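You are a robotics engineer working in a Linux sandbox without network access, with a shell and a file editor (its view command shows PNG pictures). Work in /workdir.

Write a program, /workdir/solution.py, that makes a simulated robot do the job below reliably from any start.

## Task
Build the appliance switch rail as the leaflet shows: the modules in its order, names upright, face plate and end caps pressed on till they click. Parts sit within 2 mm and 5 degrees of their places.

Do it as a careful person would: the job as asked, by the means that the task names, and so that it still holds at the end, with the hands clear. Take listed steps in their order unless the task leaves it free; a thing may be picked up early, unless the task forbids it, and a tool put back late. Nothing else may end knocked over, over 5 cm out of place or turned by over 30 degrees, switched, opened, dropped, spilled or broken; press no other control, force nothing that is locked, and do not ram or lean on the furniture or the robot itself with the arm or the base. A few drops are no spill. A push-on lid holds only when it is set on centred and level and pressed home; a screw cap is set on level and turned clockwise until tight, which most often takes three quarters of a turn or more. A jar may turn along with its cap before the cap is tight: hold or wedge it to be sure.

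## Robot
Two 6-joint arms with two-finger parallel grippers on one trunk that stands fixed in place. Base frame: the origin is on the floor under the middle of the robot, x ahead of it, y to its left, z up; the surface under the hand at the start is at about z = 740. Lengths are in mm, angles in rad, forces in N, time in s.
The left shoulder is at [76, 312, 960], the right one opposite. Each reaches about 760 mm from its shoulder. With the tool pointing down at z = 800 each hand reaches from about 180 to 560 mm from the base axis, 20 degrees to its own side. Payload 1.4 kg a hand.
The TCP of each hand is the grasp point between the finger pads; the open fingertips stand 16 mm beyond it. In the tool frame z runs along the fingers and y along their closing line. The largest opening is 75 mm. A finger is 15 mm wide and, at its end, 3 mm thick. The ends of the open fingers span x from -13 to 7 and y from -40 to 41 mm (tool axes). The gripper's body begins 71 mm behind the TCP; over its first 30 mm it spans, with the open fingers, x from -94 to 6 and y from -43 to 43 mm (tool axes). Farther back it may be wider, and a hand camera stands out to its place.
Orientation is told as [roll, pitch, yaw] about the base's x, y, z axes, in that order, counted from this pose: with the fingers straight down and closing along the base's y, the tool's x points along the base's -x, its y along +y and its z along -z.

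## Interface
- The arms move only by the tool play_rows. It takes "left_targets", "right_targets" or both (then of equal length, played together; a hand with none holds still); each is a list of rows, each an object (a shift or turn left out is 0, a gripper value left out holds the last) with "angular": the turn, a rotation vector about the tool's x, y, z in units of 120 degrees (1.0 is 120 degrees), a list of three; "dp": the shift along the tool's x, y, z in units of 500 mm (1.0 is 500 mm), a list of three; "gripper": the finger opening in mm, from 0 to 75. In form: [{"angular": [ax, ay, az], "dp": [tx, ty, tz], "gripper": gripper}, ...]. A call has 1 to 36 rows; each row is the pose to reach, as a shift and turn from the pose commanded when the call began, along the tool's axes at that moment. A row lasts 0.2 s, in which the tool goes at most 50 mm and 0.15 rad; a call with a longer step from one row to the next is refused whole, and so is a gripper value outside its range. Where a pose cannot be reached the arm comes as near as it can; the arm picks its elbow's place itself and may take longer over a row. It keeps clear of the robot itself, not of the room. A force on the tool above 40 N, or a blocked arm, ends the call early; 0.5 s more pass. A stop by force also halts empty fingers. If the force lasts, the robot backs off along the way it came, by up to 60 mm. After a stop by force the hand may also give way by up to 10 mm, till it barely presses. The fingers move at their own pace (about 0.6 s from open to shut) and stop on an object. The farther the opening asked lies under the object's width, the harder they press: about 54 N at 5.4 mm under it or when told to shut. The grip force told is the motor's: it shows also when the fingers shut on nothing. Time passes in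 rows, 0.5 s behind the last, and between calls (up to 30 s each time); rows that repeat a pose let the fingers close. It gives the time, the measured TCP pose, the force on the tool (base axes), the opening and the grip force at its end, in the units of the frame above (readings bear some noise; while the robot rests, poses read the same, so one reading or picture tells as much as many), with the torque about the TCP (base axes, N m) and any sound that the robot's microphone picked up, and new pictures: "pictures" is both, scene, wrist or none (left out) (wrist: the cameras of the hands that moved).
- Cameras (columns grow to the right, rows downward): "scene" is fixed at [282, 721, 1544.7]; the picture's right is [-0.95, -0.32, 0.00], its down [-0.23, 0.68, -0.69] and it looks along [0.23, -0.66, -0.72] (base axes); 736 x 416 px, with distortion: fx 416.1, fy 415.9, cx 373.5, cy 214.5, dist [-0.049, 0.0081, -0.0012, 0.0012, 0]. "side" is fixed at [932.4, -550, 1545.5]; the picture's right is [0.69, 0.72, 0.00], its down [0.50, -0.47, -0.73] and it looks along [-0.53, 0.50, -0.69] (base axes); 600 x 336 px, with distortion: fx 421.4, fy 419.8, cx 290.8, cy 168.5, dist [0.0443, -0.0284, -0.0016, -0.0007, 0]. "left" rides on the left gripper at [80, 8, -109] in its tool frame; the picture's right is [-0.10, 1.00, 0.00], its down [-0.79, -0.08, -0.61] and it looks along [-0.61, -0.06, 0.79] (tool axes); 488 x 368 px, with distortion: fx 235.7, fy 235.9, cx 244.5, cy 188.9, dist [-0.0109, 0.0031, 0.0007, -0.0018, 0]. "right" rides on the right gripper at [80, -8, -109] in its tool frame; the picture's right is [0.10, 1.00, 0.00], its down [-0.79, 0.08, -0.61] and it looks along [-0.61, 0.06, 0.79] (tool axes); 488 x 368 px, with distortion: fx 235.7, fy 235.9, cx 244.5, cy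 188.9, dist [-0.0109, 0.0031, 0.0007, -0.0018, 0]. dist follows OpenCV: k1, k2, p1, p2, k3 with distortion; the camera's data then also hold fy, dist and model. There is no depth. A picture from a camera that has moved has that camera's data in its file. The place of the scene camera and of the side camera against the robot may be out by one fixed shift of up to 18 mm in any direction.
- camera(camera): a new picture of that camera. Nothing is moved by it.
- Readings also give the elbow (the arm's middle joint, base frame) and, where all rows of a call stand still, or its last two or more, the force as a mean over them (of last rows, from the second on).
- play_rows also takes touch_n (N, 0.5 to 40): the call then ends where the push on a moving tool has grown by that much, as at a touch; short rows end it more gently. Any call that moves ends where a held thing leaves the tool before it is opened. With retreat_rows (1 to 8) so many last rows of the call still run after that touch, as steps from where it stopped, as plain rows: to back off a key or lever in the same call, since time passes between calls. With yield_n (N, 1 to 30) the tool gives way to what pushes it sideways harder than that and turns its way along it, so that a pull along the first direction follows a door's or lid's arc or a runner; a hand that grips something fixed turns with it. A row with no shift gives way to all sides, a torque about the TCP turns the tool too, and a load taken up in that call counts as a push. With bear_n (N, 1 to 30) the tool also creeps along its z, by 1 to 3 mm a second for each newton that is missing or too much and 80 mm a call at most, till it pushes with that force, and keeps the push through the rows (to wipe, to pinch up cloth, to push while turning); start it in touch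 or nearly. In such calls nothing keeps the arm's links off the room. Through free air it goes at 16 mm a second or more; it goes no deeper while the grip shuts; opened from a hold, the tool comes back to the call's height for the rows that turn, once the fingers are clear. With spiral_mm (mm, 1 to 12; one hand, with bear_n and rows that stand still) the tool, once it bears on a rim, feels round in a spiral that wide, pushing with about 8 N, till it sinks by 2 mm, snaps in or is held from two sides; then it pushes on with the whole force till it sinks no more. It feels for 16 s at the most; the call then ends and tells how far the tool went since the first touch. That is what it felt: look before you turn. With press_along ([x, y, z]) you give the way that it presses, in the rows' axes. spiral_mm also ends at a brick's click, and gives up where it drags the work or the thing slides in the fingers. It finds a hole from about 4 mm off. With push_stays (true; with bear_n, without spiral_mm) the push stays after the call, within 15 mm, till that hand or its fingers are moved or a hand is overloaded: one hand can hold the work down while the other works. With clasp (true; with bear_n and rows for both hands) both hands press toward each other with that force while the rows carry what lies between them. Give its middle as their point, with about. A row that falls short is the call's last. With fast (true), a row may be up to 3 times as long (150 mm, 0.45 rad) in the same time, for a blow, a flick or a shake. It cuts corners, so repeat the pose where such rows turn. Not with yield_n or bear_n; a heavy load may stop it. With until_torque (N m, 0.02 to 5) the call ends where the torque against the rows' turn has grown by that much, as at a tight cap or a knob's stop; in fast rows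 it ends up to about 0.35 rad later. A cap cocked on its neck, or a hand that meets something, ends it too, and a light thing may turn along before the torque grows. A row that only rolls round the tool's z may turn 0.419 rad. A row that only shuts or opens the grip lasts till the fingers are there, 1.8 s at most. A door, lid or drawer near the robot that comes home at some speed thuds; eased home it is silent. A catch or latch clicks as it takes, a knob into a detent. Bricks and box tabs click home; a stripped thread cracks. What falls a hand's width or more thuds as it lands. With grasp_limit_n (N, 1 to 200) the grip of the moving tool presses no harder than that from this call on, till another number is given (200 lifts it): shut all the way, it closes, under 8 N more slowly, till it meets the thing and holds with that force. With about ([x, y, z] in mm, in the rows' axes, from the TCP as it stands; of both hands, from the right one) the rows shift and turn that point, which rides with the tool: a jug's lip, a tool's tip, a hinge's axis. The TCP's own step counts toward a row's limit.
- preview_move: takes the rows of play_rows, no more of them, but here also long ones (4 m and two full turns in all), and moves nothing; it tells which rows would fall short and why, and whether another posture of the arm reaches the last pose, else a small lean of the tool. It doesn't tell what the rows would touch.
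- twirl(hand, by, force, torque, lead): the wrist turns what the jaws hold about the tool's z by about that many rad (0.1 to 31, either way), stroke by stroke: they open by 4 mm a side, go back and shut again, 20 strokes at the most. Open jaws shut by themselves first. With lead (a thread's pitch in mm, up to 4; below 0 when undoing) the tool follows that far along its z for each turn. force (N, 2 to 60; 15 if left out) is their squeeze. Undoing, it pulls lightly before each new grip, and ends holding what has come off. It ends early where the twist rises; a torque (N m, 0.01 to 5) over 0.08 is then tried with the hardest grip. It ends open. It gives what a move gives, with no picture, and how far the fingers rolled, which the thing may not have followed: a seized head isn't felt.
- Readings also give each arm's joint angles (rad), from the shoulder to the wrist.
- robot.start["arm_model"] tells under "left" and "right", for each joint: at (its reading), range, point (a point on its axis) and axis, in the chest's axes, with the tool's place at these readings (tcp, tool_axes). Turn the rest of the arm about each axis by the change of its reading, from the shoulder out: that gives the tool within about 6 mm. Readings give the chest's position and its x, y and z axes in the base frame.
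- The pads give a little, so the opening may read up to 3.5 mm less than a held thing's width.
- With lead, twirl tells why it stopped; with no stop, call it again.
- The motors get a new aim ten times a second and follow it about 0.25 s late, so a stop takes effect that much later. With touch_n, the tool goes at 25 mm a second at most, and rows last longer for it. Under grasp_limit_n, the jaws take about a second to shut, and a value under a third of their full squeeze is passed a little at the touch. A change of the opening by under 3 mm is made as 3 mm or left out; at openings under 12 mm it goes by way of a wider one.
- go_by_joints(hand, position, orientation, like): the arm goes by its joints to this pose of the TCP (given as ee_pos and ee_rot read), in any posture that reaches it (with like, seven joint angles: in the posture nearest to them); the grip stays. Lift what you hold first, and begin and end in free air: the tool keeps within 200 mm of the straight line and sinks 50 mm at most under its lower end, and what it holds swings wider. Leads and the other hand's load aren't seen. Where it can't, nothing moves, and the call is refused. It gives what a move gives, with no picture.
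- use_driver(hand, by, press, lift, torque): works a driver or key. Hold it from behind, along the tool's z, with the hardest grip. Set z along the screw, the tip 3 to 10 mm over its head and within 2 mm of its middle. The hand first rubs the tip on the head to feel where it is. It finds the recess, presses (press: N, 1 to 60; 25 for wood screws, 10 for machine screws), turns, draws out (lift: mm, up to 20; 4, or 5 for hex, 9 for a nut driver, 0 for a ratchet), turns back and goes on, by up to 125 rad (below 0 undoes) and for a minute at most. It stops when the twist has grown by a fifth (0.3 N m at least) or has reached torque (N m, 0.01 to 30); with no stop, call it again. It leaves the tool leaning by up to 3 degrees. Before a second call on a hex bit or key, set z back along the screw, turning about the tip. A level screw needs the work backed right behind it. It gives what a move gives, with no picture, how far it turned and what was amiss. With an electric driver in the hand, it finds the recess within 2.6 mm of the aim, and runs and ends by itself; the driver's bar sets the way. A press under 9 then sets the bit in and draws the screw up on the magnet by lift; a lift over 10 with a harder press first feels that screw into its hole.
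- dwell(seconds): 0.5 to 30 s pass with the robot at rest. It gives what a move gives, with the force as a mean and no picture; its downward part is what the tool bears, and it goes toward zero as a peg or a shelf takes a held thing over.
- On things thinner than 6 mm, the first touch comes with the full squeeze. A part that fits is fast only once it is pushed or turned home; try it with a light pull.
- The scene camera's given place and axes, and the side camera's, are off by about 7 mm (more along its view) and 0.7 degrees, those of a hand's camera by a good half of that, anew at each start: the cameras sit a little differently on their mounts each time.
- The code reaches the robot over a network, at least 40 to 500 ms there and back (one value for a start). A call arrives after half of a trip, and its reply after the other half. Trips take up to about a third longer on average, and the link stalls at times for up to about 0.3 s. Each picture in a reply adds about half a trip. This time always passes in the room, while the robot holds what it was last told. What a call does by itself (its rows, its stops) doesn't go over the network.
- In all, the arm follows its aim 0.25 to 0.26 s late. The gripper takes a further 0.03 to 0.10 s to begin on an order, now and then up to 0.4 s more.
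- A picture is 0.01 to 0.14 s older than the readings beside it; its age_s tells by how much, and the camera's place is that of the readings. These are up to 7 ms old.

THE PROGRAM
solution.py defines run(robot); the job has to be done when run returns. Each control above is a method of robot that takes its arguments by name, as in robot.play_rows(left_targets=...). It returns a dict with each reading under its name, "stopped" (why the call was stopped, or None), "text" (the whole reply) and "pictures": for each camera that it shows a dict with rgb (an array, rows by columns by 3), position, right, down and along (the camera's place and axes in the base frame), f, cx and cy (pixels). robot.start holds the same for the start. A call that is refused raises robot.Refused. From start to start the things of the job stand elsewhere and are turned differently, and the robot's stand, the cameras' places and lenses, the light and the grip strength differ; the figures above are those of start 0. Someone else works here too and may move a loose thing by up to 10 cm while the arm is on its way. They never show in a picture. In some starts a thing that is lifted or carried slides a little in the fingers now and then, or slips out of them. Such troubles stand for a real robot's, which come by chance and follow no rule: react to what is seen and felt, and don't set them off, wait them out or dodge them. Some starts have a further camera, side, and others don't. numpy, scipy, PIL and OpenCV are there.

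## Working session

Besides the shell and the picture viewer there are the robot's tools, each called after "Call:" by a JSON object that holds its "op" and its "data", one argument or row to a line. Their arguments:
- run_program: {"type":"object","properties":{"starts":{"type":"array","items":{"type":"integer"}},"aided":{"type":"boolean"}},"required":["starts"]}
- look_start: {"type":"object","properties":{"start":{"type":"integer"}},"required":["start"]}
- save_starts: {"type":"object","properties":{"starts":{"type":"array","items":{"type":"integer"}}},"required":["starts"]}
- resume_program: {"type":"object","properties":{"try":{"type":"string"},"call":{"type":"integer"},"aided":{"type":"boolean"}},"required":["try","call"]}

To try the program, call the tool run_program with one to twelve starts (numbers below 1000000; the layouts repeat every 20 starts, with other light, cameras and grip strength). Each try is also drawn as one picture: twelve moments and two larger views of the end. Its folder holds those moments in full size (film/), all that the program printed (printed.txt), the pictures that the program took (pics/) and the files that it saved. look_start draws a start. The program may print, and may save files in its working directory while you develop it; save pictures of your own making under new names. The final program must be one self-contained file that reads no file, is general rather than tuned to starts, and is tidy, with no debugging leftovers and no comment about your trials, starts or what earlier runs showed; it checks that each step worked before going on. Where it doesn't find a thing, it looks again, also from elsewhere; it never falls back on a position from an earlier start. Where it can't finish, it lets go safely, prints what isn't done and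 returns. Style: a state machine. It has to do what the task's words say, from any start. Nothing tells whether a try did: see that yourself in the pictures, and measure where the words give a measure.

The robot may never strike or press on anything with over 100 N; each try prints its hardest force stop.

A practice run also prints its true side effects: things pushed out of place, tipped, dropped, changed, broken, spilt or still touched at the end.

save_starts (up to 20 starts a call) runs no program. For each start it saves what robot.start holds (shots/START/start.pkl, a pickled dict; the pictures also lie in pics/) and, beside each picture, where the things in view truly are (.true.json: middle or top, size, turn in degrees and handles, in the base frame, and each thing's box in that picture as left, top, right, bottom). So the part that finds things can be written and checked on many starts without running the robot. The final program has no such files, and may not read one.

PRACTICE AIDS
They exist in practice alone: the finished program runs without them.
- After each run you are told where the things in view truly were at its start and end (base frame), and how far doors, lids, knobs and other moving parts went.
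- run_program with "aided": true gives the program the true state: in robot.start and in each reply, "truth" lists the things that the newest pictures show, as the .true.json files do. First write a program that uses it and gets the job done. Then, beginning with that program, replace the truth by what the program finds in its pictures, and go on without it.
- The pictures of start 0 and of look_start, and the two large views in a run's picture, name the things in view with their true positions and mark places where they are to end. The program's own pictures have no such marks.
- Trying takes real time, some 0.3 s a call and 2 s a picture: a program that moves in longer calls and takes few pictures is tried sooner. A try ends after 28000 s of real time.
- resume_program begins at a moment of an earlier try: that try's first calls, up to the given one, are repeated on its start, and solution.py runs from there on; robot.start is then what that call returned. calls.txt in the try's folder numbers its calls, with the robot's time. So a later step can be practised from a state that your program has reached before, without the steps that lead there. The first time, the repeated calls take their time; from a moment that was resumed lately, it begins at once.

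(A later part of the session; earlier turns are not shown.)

```bash
cd /workdir; ./build.sh; wc -l rail.py; cat build.sh; sed -n 1,260p rail.py
```

```text
1769 rail.py
#!/bin/sh
cd /workdir; cat src/*.py > rail.py
"""Builds the appliance switch rail with two soft arms and their hand cameras.

The arm readings are some degrees off, so every picture is fitted to edge models of the kit.
One Kalman filter holds the poses of the parts and the reading errors of both arms.
Parts go in corner first, which lets the soft joints take up the last millimetres.
Lengths are in mm, forces in N; angles are in rad unless a name or a table says degrees.
"""
from functools import partial
from itertools import cycle, permutations, product

import cv2
import numpy as np
from scipy.optimize import minimize

# --------------------------------------------------------------------------- poses

X, Y, Z = np.eye(3)


def rotation(rotvec):
    return cv2.Rodrigues(np.asarray(rotvec, float))[0]


def rotvec_of(R):
    v = np.array([R[2, 1] - R[1, 2], R[0, 2] - R[2, 0], R[1, 0] - R[0, 1]]) / 2
    sine, cosine = np.linalg.norm(v), (np.trace(R) - 1) / 2
    if cosine < -0.9:
        return cv2.Rodrigues(R)[0].ravel()
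    return v * np.arctan2(sine, cosine) / sine if sine > 1e-12 else v


def pose(place=(0, 0, 0), R=None):
    T = np.eye(4)
    T[:3, 3] = place
    if R is not None:
        T[:3, :3] = R
    return T


def shift(x=0.0, y=0.0, z=0.0):
    return pose((x, y, z))


def turn(axis, degrees):
    return pose(R=rotation(axis * np.radians(degrees)))


def inverse(T):
    return pose(-T[:3, :3].T @ T[:3, 3], T[:3, :3].T)


def carry(T, points):
    return np.asarray(points, float) @ T[:3, :3].T + T[:3, 3]


def about(point, motion):
    """The motion carried out about a point."""
    return pose(point) @ motion @ pose(-np.asarray(point, float))


def from_twist(twist):
    return pose(twist[:3], rotation(twist[3:]))


def to_twist(T):
    return np.r_[T[:3, 3], rotvec_of(T[:3, :3])]


def blend(A, B, share):
    return A @ from_twist(to_twist(inverse(A) @ B) * share)


def heading(T):
    return np.degrees(np.arctan2(T[1, 0], T[0, 0]))


def gap(A, B):
    """Distance in mm and angle in degrees between two poses."""
    twist = to_twist(inverse(A) @ B)
    return np.linalg.norm(twist[:3]), np.degrees(np.linalg.norm(twist[3:]))


def adjoint(T):
    """Maps a small twist in the frame T to the same motion in T's parent frame."""
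    R = T[:3, :3]
    return np.block([[R, np.cross(T[:3, 3], R.T).T], [np.zeros((3, 3)), R]])


DOWN = pose(R=np.diag([-1.0, 1.0, -1.0]))


def pointing(yaw, tilt):
    """Fingers down, leaning by tilt degrees toward the direction yaw; the camera is behind."""
    return turn(Z, yaw) @ turn(Y, -tilt) @ DOWN


# --------------------------------------------------------------------------- the kit
# Part frames: x across the rail, y along it toward the gland, z up from the part's underside.

TABLE_Z, BOARD_Z, BOARD_THICK = 740.0, 752.0, 10.3
BOARD_HALF = (125.0, 430.0)
PITCH = 28.0
SLOT_Y = (3.5 - np.arange(8)) * PITCH
TROUGH_HIGH, GRID_HIGH, PLATE_HIGH, MODULE_HIGH, CAP_HIGH = 34.0, 15.8, 13.5, 43.7, 24.3
GRID_SINK, MODULE_SINK, PIN_LONG = 8.0, 28.3, 10.6
CAP_Y = 138.2


class Shape:
    """Edge points with their directions and face normals, and boxes that block the view."""

    def __init__(self, spacing=2.0):
        self.spacing = spacing
        self.points, self.along, self.normals, self.boxes = [], [], [], []

    def edge(self, a, b, normal_a, normal_b):
        a, b = np.array(a, float), np.array(b, float)
        length = np.linalg.norm(b - a)
        count = max(1, int((length - 2) / self.spacing))
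        margin = min(1.5 / length, 1 / 3)
        for share in margin + (1 - 2 * margin) * (np.arange(count) + 0.5) / count:
            self.points.append(a + (b - a) * share)
            self.along.append((b - a) / length)
            self.normals.append([normal_a, normal_b])

    def rim(self, hx, hy, z, y=0.0, up=1, out=1, ends=True):
        for s in (1, -1):
            self.edge((s * hx, y - hy, z), (s * hx, y + hy, z), up * Z, out * s * X)
            if ends:
                self.edge((-hx, y + s * hy, z), (hx, y + s * hy, z), up * Z, out * s * Y)

    def posts(self, hx, hy, low, high):
        for s in (1, -1):
            for t in (1, -1):
                self.edge((s * hx, t * hy, low), (s * hx, t * hy, high), s * X, t * Y)

    def ring(self, centre, radius):
        for angle in np.arange(12) * np.pi / 6:
            self.points.append(centre + radius * np.array([np.cos(angle), np.sin(angle), 0]))
            self.along.append([-np.sin(angle), np.cos(angle), 0])
            self.normals.append([Z, Z])

    def box(self, xs, ys, zs):
        self.boxes.append([[min(xs), min(ys), min(zs)], [max(xs), max(ys), max(zs)]])

    def ladder(self, hx, hy, low, high, window_x, window_y):
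        for s in (1, -1):
            self.box((s * window_x, s * hx), (-hy, hy), (low, high))
        for ys in zip(np.r_[hy, SLOT_Y - window_y], np.r_[SLOT_Y + window_y, -hy]):
            self.box((-window_x, window_x), ys, (low, high))
        self.rim(hx, hy, high)
        self.posts(hx, hy, 0, high)
        for y in SLOT_Y:
            self.rim(window_x, window_y, high, y, out=-1)

    def finish(self):
        for name in ("points", "along", "normals", "boxes"):
            setattr(self, name, np.array(getattr(self, name), float))
        self.low, self.high = self.boxes[:, 0].min(0), self.boxes[:, 1].max(0)
        self.centre = (self.low + self.high) / 2
        self.radius = np.linalg.norm(self.high - self.centre)
        return self


def make_shapes():
    board = Shape(6.0)
    board.rim(*BOARD_HALF, 0)
    board.rim(*BOARD_HALF, -BOARD_THICK, up=-1)
    board.box((-BOARD_HALF[0], BOARD_HALF[0]), (-BOARD_HALF[1], BOARD_HALF[1]), (-BOARD_THICK, -0.6))

    trough = Shape()
    for s in (1, -1):
        trough.box((s * 24, s * 26.9), (-150.2, 150.2), (0, TROUGH_HIGH))
        trough.box((-26.9, 26.9), (s * 125.6, s * 150.2), (0, TROUGH_HIGH))
        for t in (1, -1):
            trough.ring(np.array([t * 14, s * CAP_Y, TROUGH_HIGH]), 4.1)
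    trough.box((-26.9, 26.9), (-150.2, 150.2), (0, 2))
    trough.rim(26.9, 150.2, TROUGH_HIGH)
    trough.rim(24, 125.6, TROUGH_HIGH, out=-1)
    trough.posts(26.9, 150.2, 8, TROUGH_HIGH)

    grid = Shape()
    grid.ladder(23.5, 125, 0, GRID_HIGH, 18.2, 11.45)
    grid.rim(23.5, 125, 0, up=-1)

    plate = Shape()
    plate.ladder(27, 125, PLATE_HIGH - 2, PLATE_HIGH, 15.7, 11.15)
    plate.rim(27, 125, 0, up=-1, ends=False)
    for s in (1, -1):
        plate.box((s * 25, s * 27), (-125, 125), (0, PLATE_HIGH))

    module = Shape()
    flange = MODULE_SINK + 1.5
    module.box((-17.6, 17.6), (-10.7, 10.7), (0, MODULE_SINK))
    module.box((-21.2, 21.2), (-13, 13), (MODULE_SINK, flange))
    module.box((-14.75, 14.75), (-10.4, 10.4), (flange, MODULE_HIGH))
    module.rim(17.6, 10.7, 0, up=-1)
    module.posts(17.6, 10.7, 0, MODULE_SINK)
    module.rim(21.2, 13, flange)
    module.rim(14.75, 10.4, MODULE_HIGH)
    module.posts(14.75, 10.4, flange, MODULE_HIGH)

    cap = Shape()
    cap.box((-26.3, 26.3), (-11.3, 11.3), (PIN_LONG, CAP_HIGH))
    cap.rim(26.3, 11.3, CAP_HIGH)
    cap.rim(26.3, 11.3, PIN_LONG, up=-1)
    cap.posts(26.3, 11.3, PIN_LONG, CAP_HIGH)

    shapes = dict(board=board, trough=trough, grid=grid, plate=plate, module=module, cap=cap)
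    return {kind: shape.finish() for kind, shape in shapes.items()}


SHAPES = make_shapes()
COLOURS = ("red", "yellow", "green", "blue")
KIT = ([("trough", "pale"), ("grid", "dark"), ("plate", "pale")] + [("module", colour) for colour in COLOURS]
       + [("module", "pale")] * 4 + [("cap", "dark")] * 2)
LONG = ("trough", "grid", "plate")


def name_of(kind, colour):
    if kind == "module":
        return f"{colour} module" if colour in COLOURS else "fuse"
    return {"plate": "face plate", "cap": "end cap"}.get(kind, kind)


class Part:
    """A thing of the kit. Its pose T is in the room, in the tool frame of its holder, or on its base."""

    def __init__(self, kind, T, colour=None):
        self.kind, self.T, self.colour = kind, T, colour
        self.holder = self.base = None
        self.seen, self.match = 0, 0.0

    @property
    def name(self):
        return name_of(self.kind, self.colour)

    @property
    def shape(self):
        return SHAPES[self.kind]

    @property
    def world(self):
        if self.holder:
            return self.holder.tool @ self.T
        return self.base.T @ self.T if self.base else self.T

    def correct(self, step):
        self.T = self.T @ from_twist(step)


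# --------------------------------------------------------------------------- pictures

# Outline of the left hand's shut fingers as its camera sees them, in the tool frame.
FINGER_OUTLINE = np.array([
    [(5.8, -25.3, -57.8), (6.2, -24.8, -52.9), (6.0, -7.45, -11.1), (6.1, -1.8, 19.2),
     (1.6, -0.3, 16.85), (-5.25, -0.1, 16.2), (-18.1, -0.2, 2.55), (-54.7, -2.4, -40.55)],
    [(3.9, 24.95, -65.2), (5.95, 23.3, -48.9), (6.0, 7.4, -11.0), (6.0, 2.55, 15.7),
     (5.1, 0.35, 16.65), (-4.9, 0.15, 16.05), (-17.1, 0.2, 2.9), (-45.9, 2.05, -29.45)]])
FINGER_TIP = np.array([0.5, 0.0, 16.3])
```

```bash
cd /workdir; sed -n 260,760p rail.py
```

```text
FINGER_TIP = np.array([0.5, 0.0, 16.3])
RANDOM = np.random.default_rng(0)


def finger_outlines(side, opening):
    outlines = FINGER_OUTLINE + np.array([-Y, Y])[:, None] * opening / 2
    return outlines * (1, 1 if side == "left" else -1, 1)


def twisted(twists, points):
    """The points moved by each of the twists."""
    turned = np.array([rotation(twist[3:]).T for twist in twists], np.float32)
    return points.astype(np.float32) @ turned + twists[:, None, :3].astype(np.float32)


def climb(score, cov, tries):
    """The twist of the best score, from ever narrower random draws with the covariance cov."""
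    root = np.linalg.cholesky(cov + 1e-10 * np.eye(6))
    best = np.zeros((1, 6))
    for width, count, keep in ((1.4, tries, 16), (0.45, tries // 2, 6), (0.15, tries // 4, 1)):
        draws = np.r_[best, best[np.arange(count) % len(best)] + width * RANDOM.standard_normal((count, 6))]
        best = draws[np.argsort(0.002 * (draws ** 2).sum(1) - score(draws @ root.T))[:keep]]
    return root @ best[0]


def direction_of(normal):
    return np.round(np.arctan2(normal[:, 1], normal[:, 0]) * 8 / np.pi).astype(int) % 8


def edge_strengths(image):
    """Edge strength from 0 to 1 for eight directions of the edge's normal."""
    smooth = cv2.GaussianBlur(image, (0, 0), 0.8)
    gx, gy = cv2.Sobel(smooth, -1, 1, 0) / 8, cv2.Sobel(smooth, -1, 0, 1) / 8
    slopes = np.array([np.linalg.norm(gx * np.cos(a) + gy * np.sin(a), axis=2) for a in np.arange(8) * np.pi / 8], np.float32)
    strengths = np.maximum(slopes - 1.2 * np.roll(slopes, 4, 0), 0)
    return strengths / (strengths + 4)


def hsv(rgb):
    """Hue in degrees, saturation and value from 0 to 1."""
    rgb = np.asarray(rgb, np.float32)
    return np.moveaxis(cv2.cvtColor(rgb.reshape(1, -1, 3) / 255, cv2.COLOR_RGB2HSV).reshape(rgb.shape), -1, 0)


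def tint(rgb):
    """A colour as log(red / green), log(blue / green) and a share of log(green)."""
    red, green, blue = np.moveaxis(np.log(np.asarray(rgb, np.float32) + 3), -1, 0)
    return np.stack([red - green, blue - green, 0.3 * green], -1)


class View:
    """One picture with its camera model. T is the camera's pose."""

    def __init__(self, picture):
        self.rgb = picture["rgb"]
        self.height, self.width = self.rgb.shape[:2]
        self.focal = np.array([picture["f"], picture.get("fy", picture["f"])])
        self.centre = np.array([picture["cx"], picture["cy"]]) - 0.5
        self.dist = np.array(picture.get("dist", np.zeros(5)), float)
        u, _, vt = np.linalg.svd(np.array([picture["right"], picture["down"], picture["along"]]).T)
        self.T = pose(picture["position"], u @ vt)
        self.image = cv2.GaussianBlur(12 * np.sqrt(self.rgb.astype(np.float32) + 6), (0, 0), 0.6)
        self.mask = np.zeros((self.height, self.width), np.uint8)
        self.maps = self.wood_tint = None

    def pixels(self, points):
        """Pixels of points given in the camera frame."""
        depth = np.maximum(points[..., 2], 1e-3)
        x, y = np.clip(points[..., 0] / depth, -2, 2), np.clip(points[..., 1] / depth, -2, 2)
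        k1, k2, p1, p2 = self.dist[:4].tolist()
        r2 = x * x + y * y
        radial = 1 + k1 * r2 + k2 * r2 * r2
        bent = np.stack([x * radial + 2 * p1 * x * y + p2 * (r2 + 2 * x * x),
                         y * radial + 2 * p2 * x * y + p1 * (r2 + 2 * y * y)], -1)
        return bent * self.focal + self.centre

    def project(self, points):
        return self.pixels(carry(inverse(self.T), points))

    def cells(self, points):
        """Rows and columns of the pixels nearest to points given in the camera frame."""
        uv = self.pixels(points).round().astype(int)
        return np.clip(uv[..., 1], 0, self.height - 1), np.clip(uv[..., 0], 0, self.width - 1)

    def sample(self, uv, image=None):
        uv = uv.astype(np.float32)
        image = self.image if image is None else image
        return cv2.remap(image, uv[..., 0], uv[..., 1], cv2.INTER_LINEAR, borderMode=cv2.BORDER_REPLICATE)

    def clear(self, uv):
        """Which pixels lie in the picture and aren't hidden by the gripper."""
        u, v = uv[..., 0], uv[..., 1]
        inside = (u > 3) & (u < self.width - 4) & (v > 3) & (v < self.height - 4)
        return inside & (self.mask[(v * inside).astype(int), (u * inside).astype(int)] == 0)

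    def hide_gripper(self, outlines, mount):
        fingers = self.pixels(carry(inverse(mount), outlines))
        for uv in fingers:
            polygon = np.r_[uv, [(uv[-1, 0], self.height), (uv[0, 0], self.height)]]
            cv2.fillPoly(self.mask, [polygon.round().astype(np.int32)], 1)
        self.mask[int(fingers[:, 0, 1].min()) - 8:] = 1
        self.mask = cv2.dilate(self.mask, np.ones((7, 7), np.uint8))

    def visible(self, part, parts):
        """Indices of the part's edge points that this camera can see."""
        shape, T = part.shape, part.world
        eye = carry(inverse(T), self.T[:3, 3])
        rays = eye - shape.points
        facing = np.einsum("nkj,nj->nk", shape.normals, rays).max(1) > 0.08 * np.linalg.norm(rays, axis=1)
        local = carry(inverse(self.T) @ T, shape.points)
        index = np.flatnonzero(facing & (local[:, 2] > 30) & self.clear(self.pixels(local)))
        for other in parts:
            if not len(index):
                break
            M = inverse(other.world) @ T
            points = carry(M, shape.points[index])
            rays = carry(M, eye) - points
            share = np.clip(((other.shape.centre - points) * rays).sum(1) / (rays * rays).sum(1), 0, 1)
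            near = np.linalg.norm(points + share[:, None] * rays - other.shape.centre, axis=1) < other.shape.radius + 1
            if not near.any():
                continue
            points, rays = points[near, None], rays[near, None] + 1e-9
            shrink, start = (0.3, 0.0) if other is part else (-0.5, 0.005)
            a = (other.shape.boxes[:, 0] + shrink - points) / rays
            b = (other.shape.boxes[:, 1] - shrink - points) / rays
            enter, leave = np.minimum(a, b).max(2), np.maximum(a, b).min(2)
            near[near] = ((enter < leave) & (leave > start) & (enter < 1) & ((enter > start) | (other is not part))).any(1)
            index = index[~near]
        return index

    def edges(self, M, points, along):
        """Camera points, pixels, pixel normals and pixels per mm of edges in the frame M."""
        local = carry(M, points)
        uv = self.pixels(local)
        tangent = (self.pixels(local + 0.1 * along @ M[:3, :3].T) - uv) * 10
        scale = np.maximum(np.linalg.norm(tangent, axis=1), 1e-9)
        return local, uv, np.c_[-tangent[:, 1], tangent[:, 0]] / scale[:, None], scale

    def find_edges(self, uv, normal, spread):
        """Offset along the normal and weight of the best edge near each pixel."""
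        reach = int(2 * spread + 1.5)
        steps = np.arange(-reach - 0.5, reach + 0.6, 0.5)
        line = uv[:, None] + steps[:, None] * normal[:, None]
        tangent = np.c_[normal[:, 1], -normal[:, 0]][:, None]
        profile = sum(self.sample(line + k * tangent) for k in (-1, 0, 1)) / 3
        slope = np.linalg.norm(profile[:, 2:] - profile[:, :-2], axis=2)
        before, at, after, steps = slope[:, :-2], slope[:, 1:-1], slope[:, 2:], steps[2:-2]
        score = (at >= before) * (at > after) * at / (at + 12) * np.exp(-steps ** 2 / (2 * spread ** 2))
        best = np.arange(len(uv)), score.argmax(1)
        a, b, c = before[best], at[best], after[best]
        offset = steps[best[1]] + 0.5 * np.clip(0.5 * (a - c) / np.minimum(a - 2 * b + c, -1e-6), -1, 1)
        return offset, np.clip((b - 3) / 10, 0, 1) * (score[best] > 0)

    def pull(self, local, normal):
        """How the pixels move along their normals with a twist of the points about the camera."""
        depth = local[:, 2:]
        linear = self.focal[0] * np.c_[normal, -(normal * local[:, :2]).sum(1, keepdims=True) / depth] / depth
        return np.c_[linear, np.cross(local, linear)]

    def edge_maps(self):
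        if self.maps is None:
            self.maps = np.array([cv2.GaussianBlur(np.where(self.mask > 0, np.float32(0.15), strength), (0, 0), 0.8)
                                  for strength in edge_strengths(self.image)])
        return self.maps

    def wood(self):
        """How much each pixel looks like the board's wood, from 0 to 1."""
        rgb = cv2.GaussianBlur(self.rgb, (0, 0), 1.0)
        hue, saturation, _ = hsv(rgb)
        wood = np.clip((saturation - 0.2) / 0.12, 0, 1) * np.clip((14 - np.abs(hue - 29)) / 5, 0, 1)
        if self.wood_tint is None:
            return wood
        paper_to_wood = np.array([0.2, -0.24, 0])
        paleness = (self.wood_tint - tint(rgb)) @ paper_to_wood / (paper_to_wood @ paper_to_wood)
        return wood * np.clip((0.45 - paleness) / 0.3, 0, 1)

    def gauge_light(self, board):
        """Notes the tint that the board's wood has in this picture."""
        (rgb, shown), (wood, _) = (self.flatten(board.T, np.subtract(BOARD_HALF, 20), 3.0, image) for image in (self.rgb, self.wood()))
        bare = shown & (wood > 0.9)
        self.wood_tint = tint(np.percentile(rgb[bare], 60, axis=0)) if bare.sum() > 200 else None

    def flatten(self, T, half, step, image):
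        """An image as it lies on the xy plane of T, rows along x, and which of its cells are in view."""
        xs, ys = (np.arange(-h, h + 1e-6, step) for h in half)
        uv = self.project(carry(T, np.stack(np.broadcast_arrays(xs[:, None], ys[None], 0.0), -1)))
        return self.sample(uv, image), self.clear(uv)

    def search(self, chosen, parts, cov, tries=None):
        """The twist of the chosen parts about the camera, drawn from cov, that fits the edges best."""
        found = []
        for part in chosen:
            index = self.visible(part, parts)
            if len(index):
                found.append(self.edges(inverse(self.T) @ part.world, part.shape.points[index], part.shape.along[index]))
        if sum(len(local) for local, *_ in found) < 12:
            return np.zeros(6)
        local, _, normal, scale = (np.concatenate(column) for column in zip(*found))
        some = np.random.default_rng(0).permutation(len(local))[:260]
        local, weight, direction = local[some], np.minimum(scale[some], 2), direction_of(normal[some])
        maps = self.edge_maps()

        def score(twists):
            return maps[(direction, *self.cells(twisted(twists, local)))] @ weight / weight.sum()

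        return climb(score, cov, tries or (6000 if np.trace(cov[3:, 3:]) > 0.025 ** 2 else 1200))

    def search_wood(self, board, cov):
        """The twist of the board about the camera that lets it cover most of the wood and least of all else."""
        uv = np.argwhere(self.mask[::4, ::4] == 0)[:, ::-1] * 4
        worth = self.sample(uv[None], cv2.GaussianBlur(self.wood(), (0, 0), 2.0))[0] - 0.3
        rays = np.c_[(uv - self.centre) / self.focal, np.ones(len(uv))]
        M, root = inverse(self.T) @ board.T, np.linalg.cholesky(cov + 1e-10 * np.eye(6))

        def cost(draw, softness):
            camera = inverse(from_twist(root @ draw) @ M)
            eye, way = camera[:3, 3], rays @ camera[:3, :3].T
            slope = way[:, :2] / np.maximum(-way[:, 2:], 1e-3)
            top, bottom = ((BOARD_HALF - np.abs(eye[:2] + slope * (eye[2] + depth))).min(1) for depth in (0, BOARD_THICK))
            return draw @ draw - np.tanh(np.maximum(top, bottom) / softness) @ worth

        best = np.zeros(6)
        for softness in (15, 3):
            best = minimize(cost, best, (softness,), "L-BFGS-B", options={"maxiter": 30}).x
        return root @ best


def fit_mount(view, side, opening, nominal):
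    """The camera's true pose in the tool frame, from the outline of the fingers in its picture."""
    points, along, inward = [], [], []
    for outline, sign in zip(finger_outlines(side, opening), (1, -1) if side == "left" else (-1, 1)):
        for a, b, count in zip(outline, outline[1:], (5, 14, 10, 1, 4, 8, 12)):
            for share in (np.arange(count) + 0.5) / count:
                points.append(a + (b - a) * share)
                along.append((b - a) / np.linalg.norm(b - a))
                inward.append(sign)
    points, along = np.array(points), np.array(along)
    local, _, normal, _ = view.edges(inverse(nominal), points, along)
    shifts = np.array(np.meshgrid(*[np.arange(-8, 8.1)] * 3)).reshape(3, -1).T
    uv = view.pixels(local + shifts[:, None])
    grey = cv2.GaussianBlur(view.image.sum(2), (0, 0), 1.0)
    contrast = (view.sample(uv - 1.5 * normal, grey) - view.sample(uv + 1.5 * normal, grey)) * inward
    mount = nominal @ pose(-shifts[(contrast / (np.abs(contrast) + 40)).sum(1).argmax()])
    prior = np.diag(1 / np.array([3, 3, 3, 0.004, 0.004, 0.004]) ** 2)
    for spread in (3, 2, 2, 1.5, 1.2, 1, 1):
        local, uv, normal, _ = view.edges(inverse(mount), points, along)
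        offset, weight = view.find_edges(uv, normal, spread)
        weight = 3 * weight / (1 + (2 * offset / spread) ** 2)
        J = -view.pull(local, normal)
        away = to_twist(inverse(nominal) @ mount)
        mount = mount @ from_twist(np.linalg.solve(prior + (J.T * weight) @ J, J.T @ (weight * offset) - prior @ away))
    return mount


# --------------------------------------------------------------------------- the filter

POOR_MATCH = 0.65
# Errors of an arm's readings: joint offsets, joint flex, base shift, fixed and passing twist of the tool.
ERROR_SPREAD = np.r_[0.02, 0.03, 0.05, 0.07, 0.05, 0.05, [0.04] * 6, [5.0] * 6, [0.01] * 3, [1.3] * 3, [0.004] * 3]
JOLT_SPREAD = np.r_[np.zeros(21), [3.0] * 3, [0.012] * 3]


def spread6(flat, high, tip, spin):
    """Covariance of a part's pose: mm sideways, mm up, degrees of tipping, degrees about z."""
    return np.diag(np.r_[flat, flat, high, np.radians([tip, tip, spin])] ** 2)


def in_grip(part, across, slide, rock, swing):
    """Covariance of a held part: between the pads it mostly slides toward the fingertips and swings."""
    M = adjoint(inverse(part.T))
    return M @ np.diag(np.r_[0.5 * slide, across, slide, np.radians([rock, swing, rock])] ** 2) @ M.T


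def nudged(part):
    """Covariance of a part that has slid in the fingers or been pushed a little."""
    return in_grip(part, 0.3, 4.0, 0.5, 6.0) if part.holder else spread6(2.5, 0, 0, np.degrees(2 / part.shape.radius))


def mean_match(parts):
    weights = np.sqrt([part.seen for part in parts])
    return weights @ [part.match for part in parts] / weights.sum() if weights.any() else 1.0


class Belief:
    """Joint Kalman filter over the reading errors of the arms and the poses of the parts."""

    def __init__(self):
        self.cov = np.zeros((0, 0))
        self.rows = {}
        self.parts = []

    def enter(self, thing, cov):
        """Takes a thing in, or forgets what was known about it."""
        if thing not in self.rows:
            self.rows[thing] = slice(len(self.cov), len(self.cov) + len(cov))
            self.cov = np.pad(self.cov, (0, len(cov)))
            if isinstance(thing, Part):
                self.parts.append(thing)
        rows = self.rows[thing]
        self.cov[rows], self.cov[:, rows] = 0, 0
        self.cov[rows, rows] = cov

    def forget(self, part):
        self.enter(part, np.eye(6))
        self.parts.remove(part)

    def anchor(self, board, arms, flat, spin):
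        """Lets the board define the room's frame; the doubt about its place goes to both arms alike."""
        self.enter(board, spread6(0.1, 0.3, 0.02, 0.01))
        common = np.zeros((len(self.cov), 3))
        for arm in arms:
            first = self.rows[arm].start
            common[first, 2] = arm.axes[0, 2]
            common[first + 12:first + 15] = np.c_[X, Y, np.cross(Z, arm.pivots[0] - board.T[:3, 3])]
        self.cov += common @ np.diag([flat ** 2, flat ** 2, np.radians(spin) ** 2]) @ common.T

    def attach(self, part, base, T):
        """From now on the part rides on its base, near the pose T there."""
        part.base, part.T = base, T
        self.enter(part, spread6(0.3, 0.2, 0.05, np.degrees(0.3 / part.shape.radius)))

    def loosen(self, thing, cov):
        self.cov[self.rows[thing], self.rows[thing]] += cov

    def fade(self, arm, keep, noise):
        """Lets the passing share of an arm's error decay while the arm moves."""
        rows = slice(self.rows[arm].stop - 6, self.rows[arm].stop)
        arm.error[-6:] *= keep
        self.cov[rows] *= keep
        self.cov[:, rows] *= keep
        self.cov[rows, rows] += noise

    def correct(self, step):
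        for thing, rows in self.rows.items():
            thing.correct(step[rows])

    def snapshot(self):
        states = [(thing.T, thing.seen, thing.match) if isinstance(thing, Part) else thing.error.copy() for thing in self.rows]
        return self.cov.copy(), states

    def restore(self, snapshot):
        self.cov = snapshot[0].copy()
        for thing, state in zip(self.rows, snapshot[1]):
            if isinstance(thing, Part):
                thing.T, thing.seen, thing.match = state
            else:
                thing.correct(state - thing.error)

    def observe(self, arm, view, firm=()):
        """Fits the picture. Where the fit is poor, it tries again with more freedom and keeps the best."""
        parts = [part for part in self.parts if part.holder in (None, arm)]
        scene = [part for part in parts if not part.holder]
        before = self.snapshot()
        view.gauge_light(next(part for part in parts if part.kind == "board"))
        self.update(arm, view, parts)
        best, kept = mean_match(parts), self.snapshot()
        poor = [part for part in parts if part.seen > 40 and part.match < POOR_MATCH and part not in firm
                and part.kind not in ("board", "trough") and not part.base]
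        retries = [(0.01, {part: nudged(part) for part in poor})] if poor else []
        if mean_match(scene) < (0.88 if len(scene) == 1 else 0.78):
            retries += [(0.02, {arm: np.diag(JOLT_SPREAD ** 2)}), (0.04, {arm: np.diag((0.25 * ERROR_SPREAD) ** 2)})]
        for margin, freedom in retries:
            self.restore(before)
            for thing, cov in freedom.items():
                self.loosen(thing, cov)
            self.update(arm, view, parts)
            if mean_match(parts) > best + margin:
                best, kept = mean_match(parts), self.snapshot()
        self.restore(kept)
        view.T = arm.camera

    def doubt(self, part):
        """Roughly how far, in mm, the part's edges may lie from where they are thought to be."""
        variance = np.diag(self.cov)[self.rows[part]]
        return np.sqrt(variance[:3].max() + variance[3:].max() * part.shape.radius ** 2)

    def align(self, arm, view, thing, search):
        """Moves an arm's or a part's estimate to where a search of the picture puts it, and returns the step."""
        view.T, own = arm.camera, self.rows[thing]
        J = -arm.camera_jacobian() if thing is arm else adjoint(inverse(view.T) @ thing.world)
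        cov = J @ self.cov[own, own] @ J.T
        twist = search(cov)
        step = np.zeros(len(self.cov))
        step[own] = self.cov[own, own] @ J.T @ np.linalg.solve(cov + 1e-10 * np.eye(6), twist)
        self.correct(step)
        return step

    def update(self, arm, view, parts):
        """One filter step with a picture of the arm's camera: coarse searches, then a fit to the edges."""
        rows, prior = self.rows[arm], np.linalg.inv(self.cov)
        vague = [part for part in parts if self.doubt(part) > (1.5 if part.holder else 2.5) and not part.base]
        known = [part for part in parts if not part.holder and (part.base or part) not in vague]
        if len(parts) == 1:
            total = self.align(arm, view, arm, partial(view.search_wood, *parts))
            total += self.align(arm, view, arm, lambda cov: view.search(known, parts, cov / 400, 4000))
        else:
            total = self.align(arm, view, arm, partial(view.search, known, parts))
        for thing in vague:
            riders = [part for part in parts if (part.base or part) is thing]
            total += self.align(arm, view, thing, partial(view.search, riders, parts))
        for stage, spread in enumerate((2.5, 2.0, 1.6, 1.3, 1.1, 1.1) if len(parts) > 1 else (1.6, 1.3, 1.1, 1.1)):
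            view.T = arm.camera
            if stage % 2 == 0:
                shown = [(part, view.visible(part, parts)) for part in parts]
            found = []
            for part, index in shown:
                part.seen, part.match = len(index), 0.0
                if len(index):
                    points = part.shape.points[index]
                    _, uv, normal, scale = view.edges(inverse(view.T) @ part.world, points, part.shape.along[index])
                    offset, weight = view.find_edges(uv, normal, spread)
                    part.match = np.mean((np.abs(offset) < 1) & (weight > 0.1))
                    found.append((part, points, uv + offset[:, None] * normal, normal, weight * np.minimum(scale / 1.5, 1)))
            for _ in range(2):
                information, gradient = prior.copy(), -prior @ total
                to_camera, camera_jacobian = inverse(arm.camera), arm.camera_jacobian()
                for part, points, target, normal, weight in found:
                    M = to_camera @ part.world
                    local = carry(M, points)
                    miss = ((target - view.pixels(local)) * normal).sum(1)
                    weight = 0.7 * weight / (1 + (2 * miss / spread) ** 2)
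                    pull = view.pull(local, normal)
                    chain = np.zeros((6, len(prior)))
                    chain[:, self.rows[part]] = adjoint(M)
                    if part.base:
                        chain[:, self.rows[part.base]] = adjoint(to_camera @ part.base.T)
                    if part.holder is not arm:
                        chain[:, rows] = -camera_jacobian
                    information += chain.T @ ((pull.T * weight) @ pull) @ chain
                    gradient += chain.T @ (pull.T @ (weight * miss))
                step = np.linalg.solve(information, gradient)
                total += step
                self.correct(step)
        cov = np.linalg.inv(information)
        self.cov = (cov + cov.T) / 2


# --------------------------------------------------------------------------- the arms

JOINTS = [0, 1, 3, 4, 5, 6]
STIFFNESS = np.array([80, 80, 80, 10, 10, 10]) * 1000.0
FRICTION_LAG = np.array([3.5, 17, 12, 8, 8, 7]) / 1000
BACKLASH = np.array([0.003, 0, 0, 0, 0, 0])
FLEX = np.array([0.1, 0.1, 0.04, 0.05, 0.12, 0.08])
STRAIGHTEST_ELBOW, EASY = 0.3, 0.6


class Trouble(Exception):
    """A step didn't work."""


class Lost(Trouble):
    def __init__(self, part):
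        super().__init__(f"the {part.name} isn't where it was")
        self.part = part


class Arm:
    """One arm, steered in joint space with allowance for its soft, sticky joints."""

    def __init__(self, robot, side, belief):
        self.robot, self.side, self.belief = robot, side, belief
        self.sign = 1 if side == "left" else -1
        model, chest = robot.start["arm_model"][side], np.array(robot.start["chest position"])
        self.zero = np.array(model["at"])[JOINTS]
        self.limits = np.array(model["range"])[JOINTS].T
        self.pivots = np.array(model["point"])[JOINTS] + chest
        axes = np.array(model["axis"])[JOINTS]
        self.axes = axes / np.linalg.norm(axes, axis=1, keepdims=True)
        u, _, vt = np.linalg.svd(np.array(model["tool_axes"]).T)
        self.zero_tool = pose(np.array(model["tcp"]) + chest, u @ vt)
        self.error = np.zeros(len(ERROR_SPREAD))
        belief.enter(self, np.diag(ERROR_SPREAD ** 2))
        self.sag, self.lag = np.zeros(6), FRICTION_LAG.copy()
        self.held, self.adrift, self.clicks = None, True, 0
        self.q = np.array(robot.start[side + "_joint angles"])[JOINTS]
        self.ordered, self.slack = self.q, np.zeros(6)
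        self.read(robot.start)
        self.ordered, self.last_look = self.q, self.tool
        view = View(robot.start["pictures"][side])
        self.mount = fit_mount(view, side, self.opening, inverse(self.reading) @ view.T)

    def forward(self, q):
        """Pose of the tool and its Jacobian in the base frame."""
        T, axes, pivots = np.eye(4), [], []
        for axis, pivot, angle in zip(self.axes, self.pivots, q - self.zero):
            axes.append(T[:3, :3] @ axis)
            pivots.append(carry(T, pivot))
            R = rotation(axis * angle)
            T = T @ pose(pivot - R @ pivot, R)
        T = T @ self.zero_tool
        return T, np.hstack([np.cross(axes, T[:3, 3] - np.array(pivots)), axes]).T

    def solve(self, T, q, low=-np.inf, high=np.inf):
        """Joint angles near q and within bounds for a pose of the model, and the distance that remains."""
        scale = np.array([1, 1, 1, 200, 200, 200])
        q = np.clip(q, low, high)
        for _ in range(60):
            now, J = self.forward(q)
            miss = np.r_[T[:3, 3] - now[:3, 3], rotvec_of(T[:3, :3] @ now[:3, :3].T)] * scale
            J = J * scale[:, None]
```

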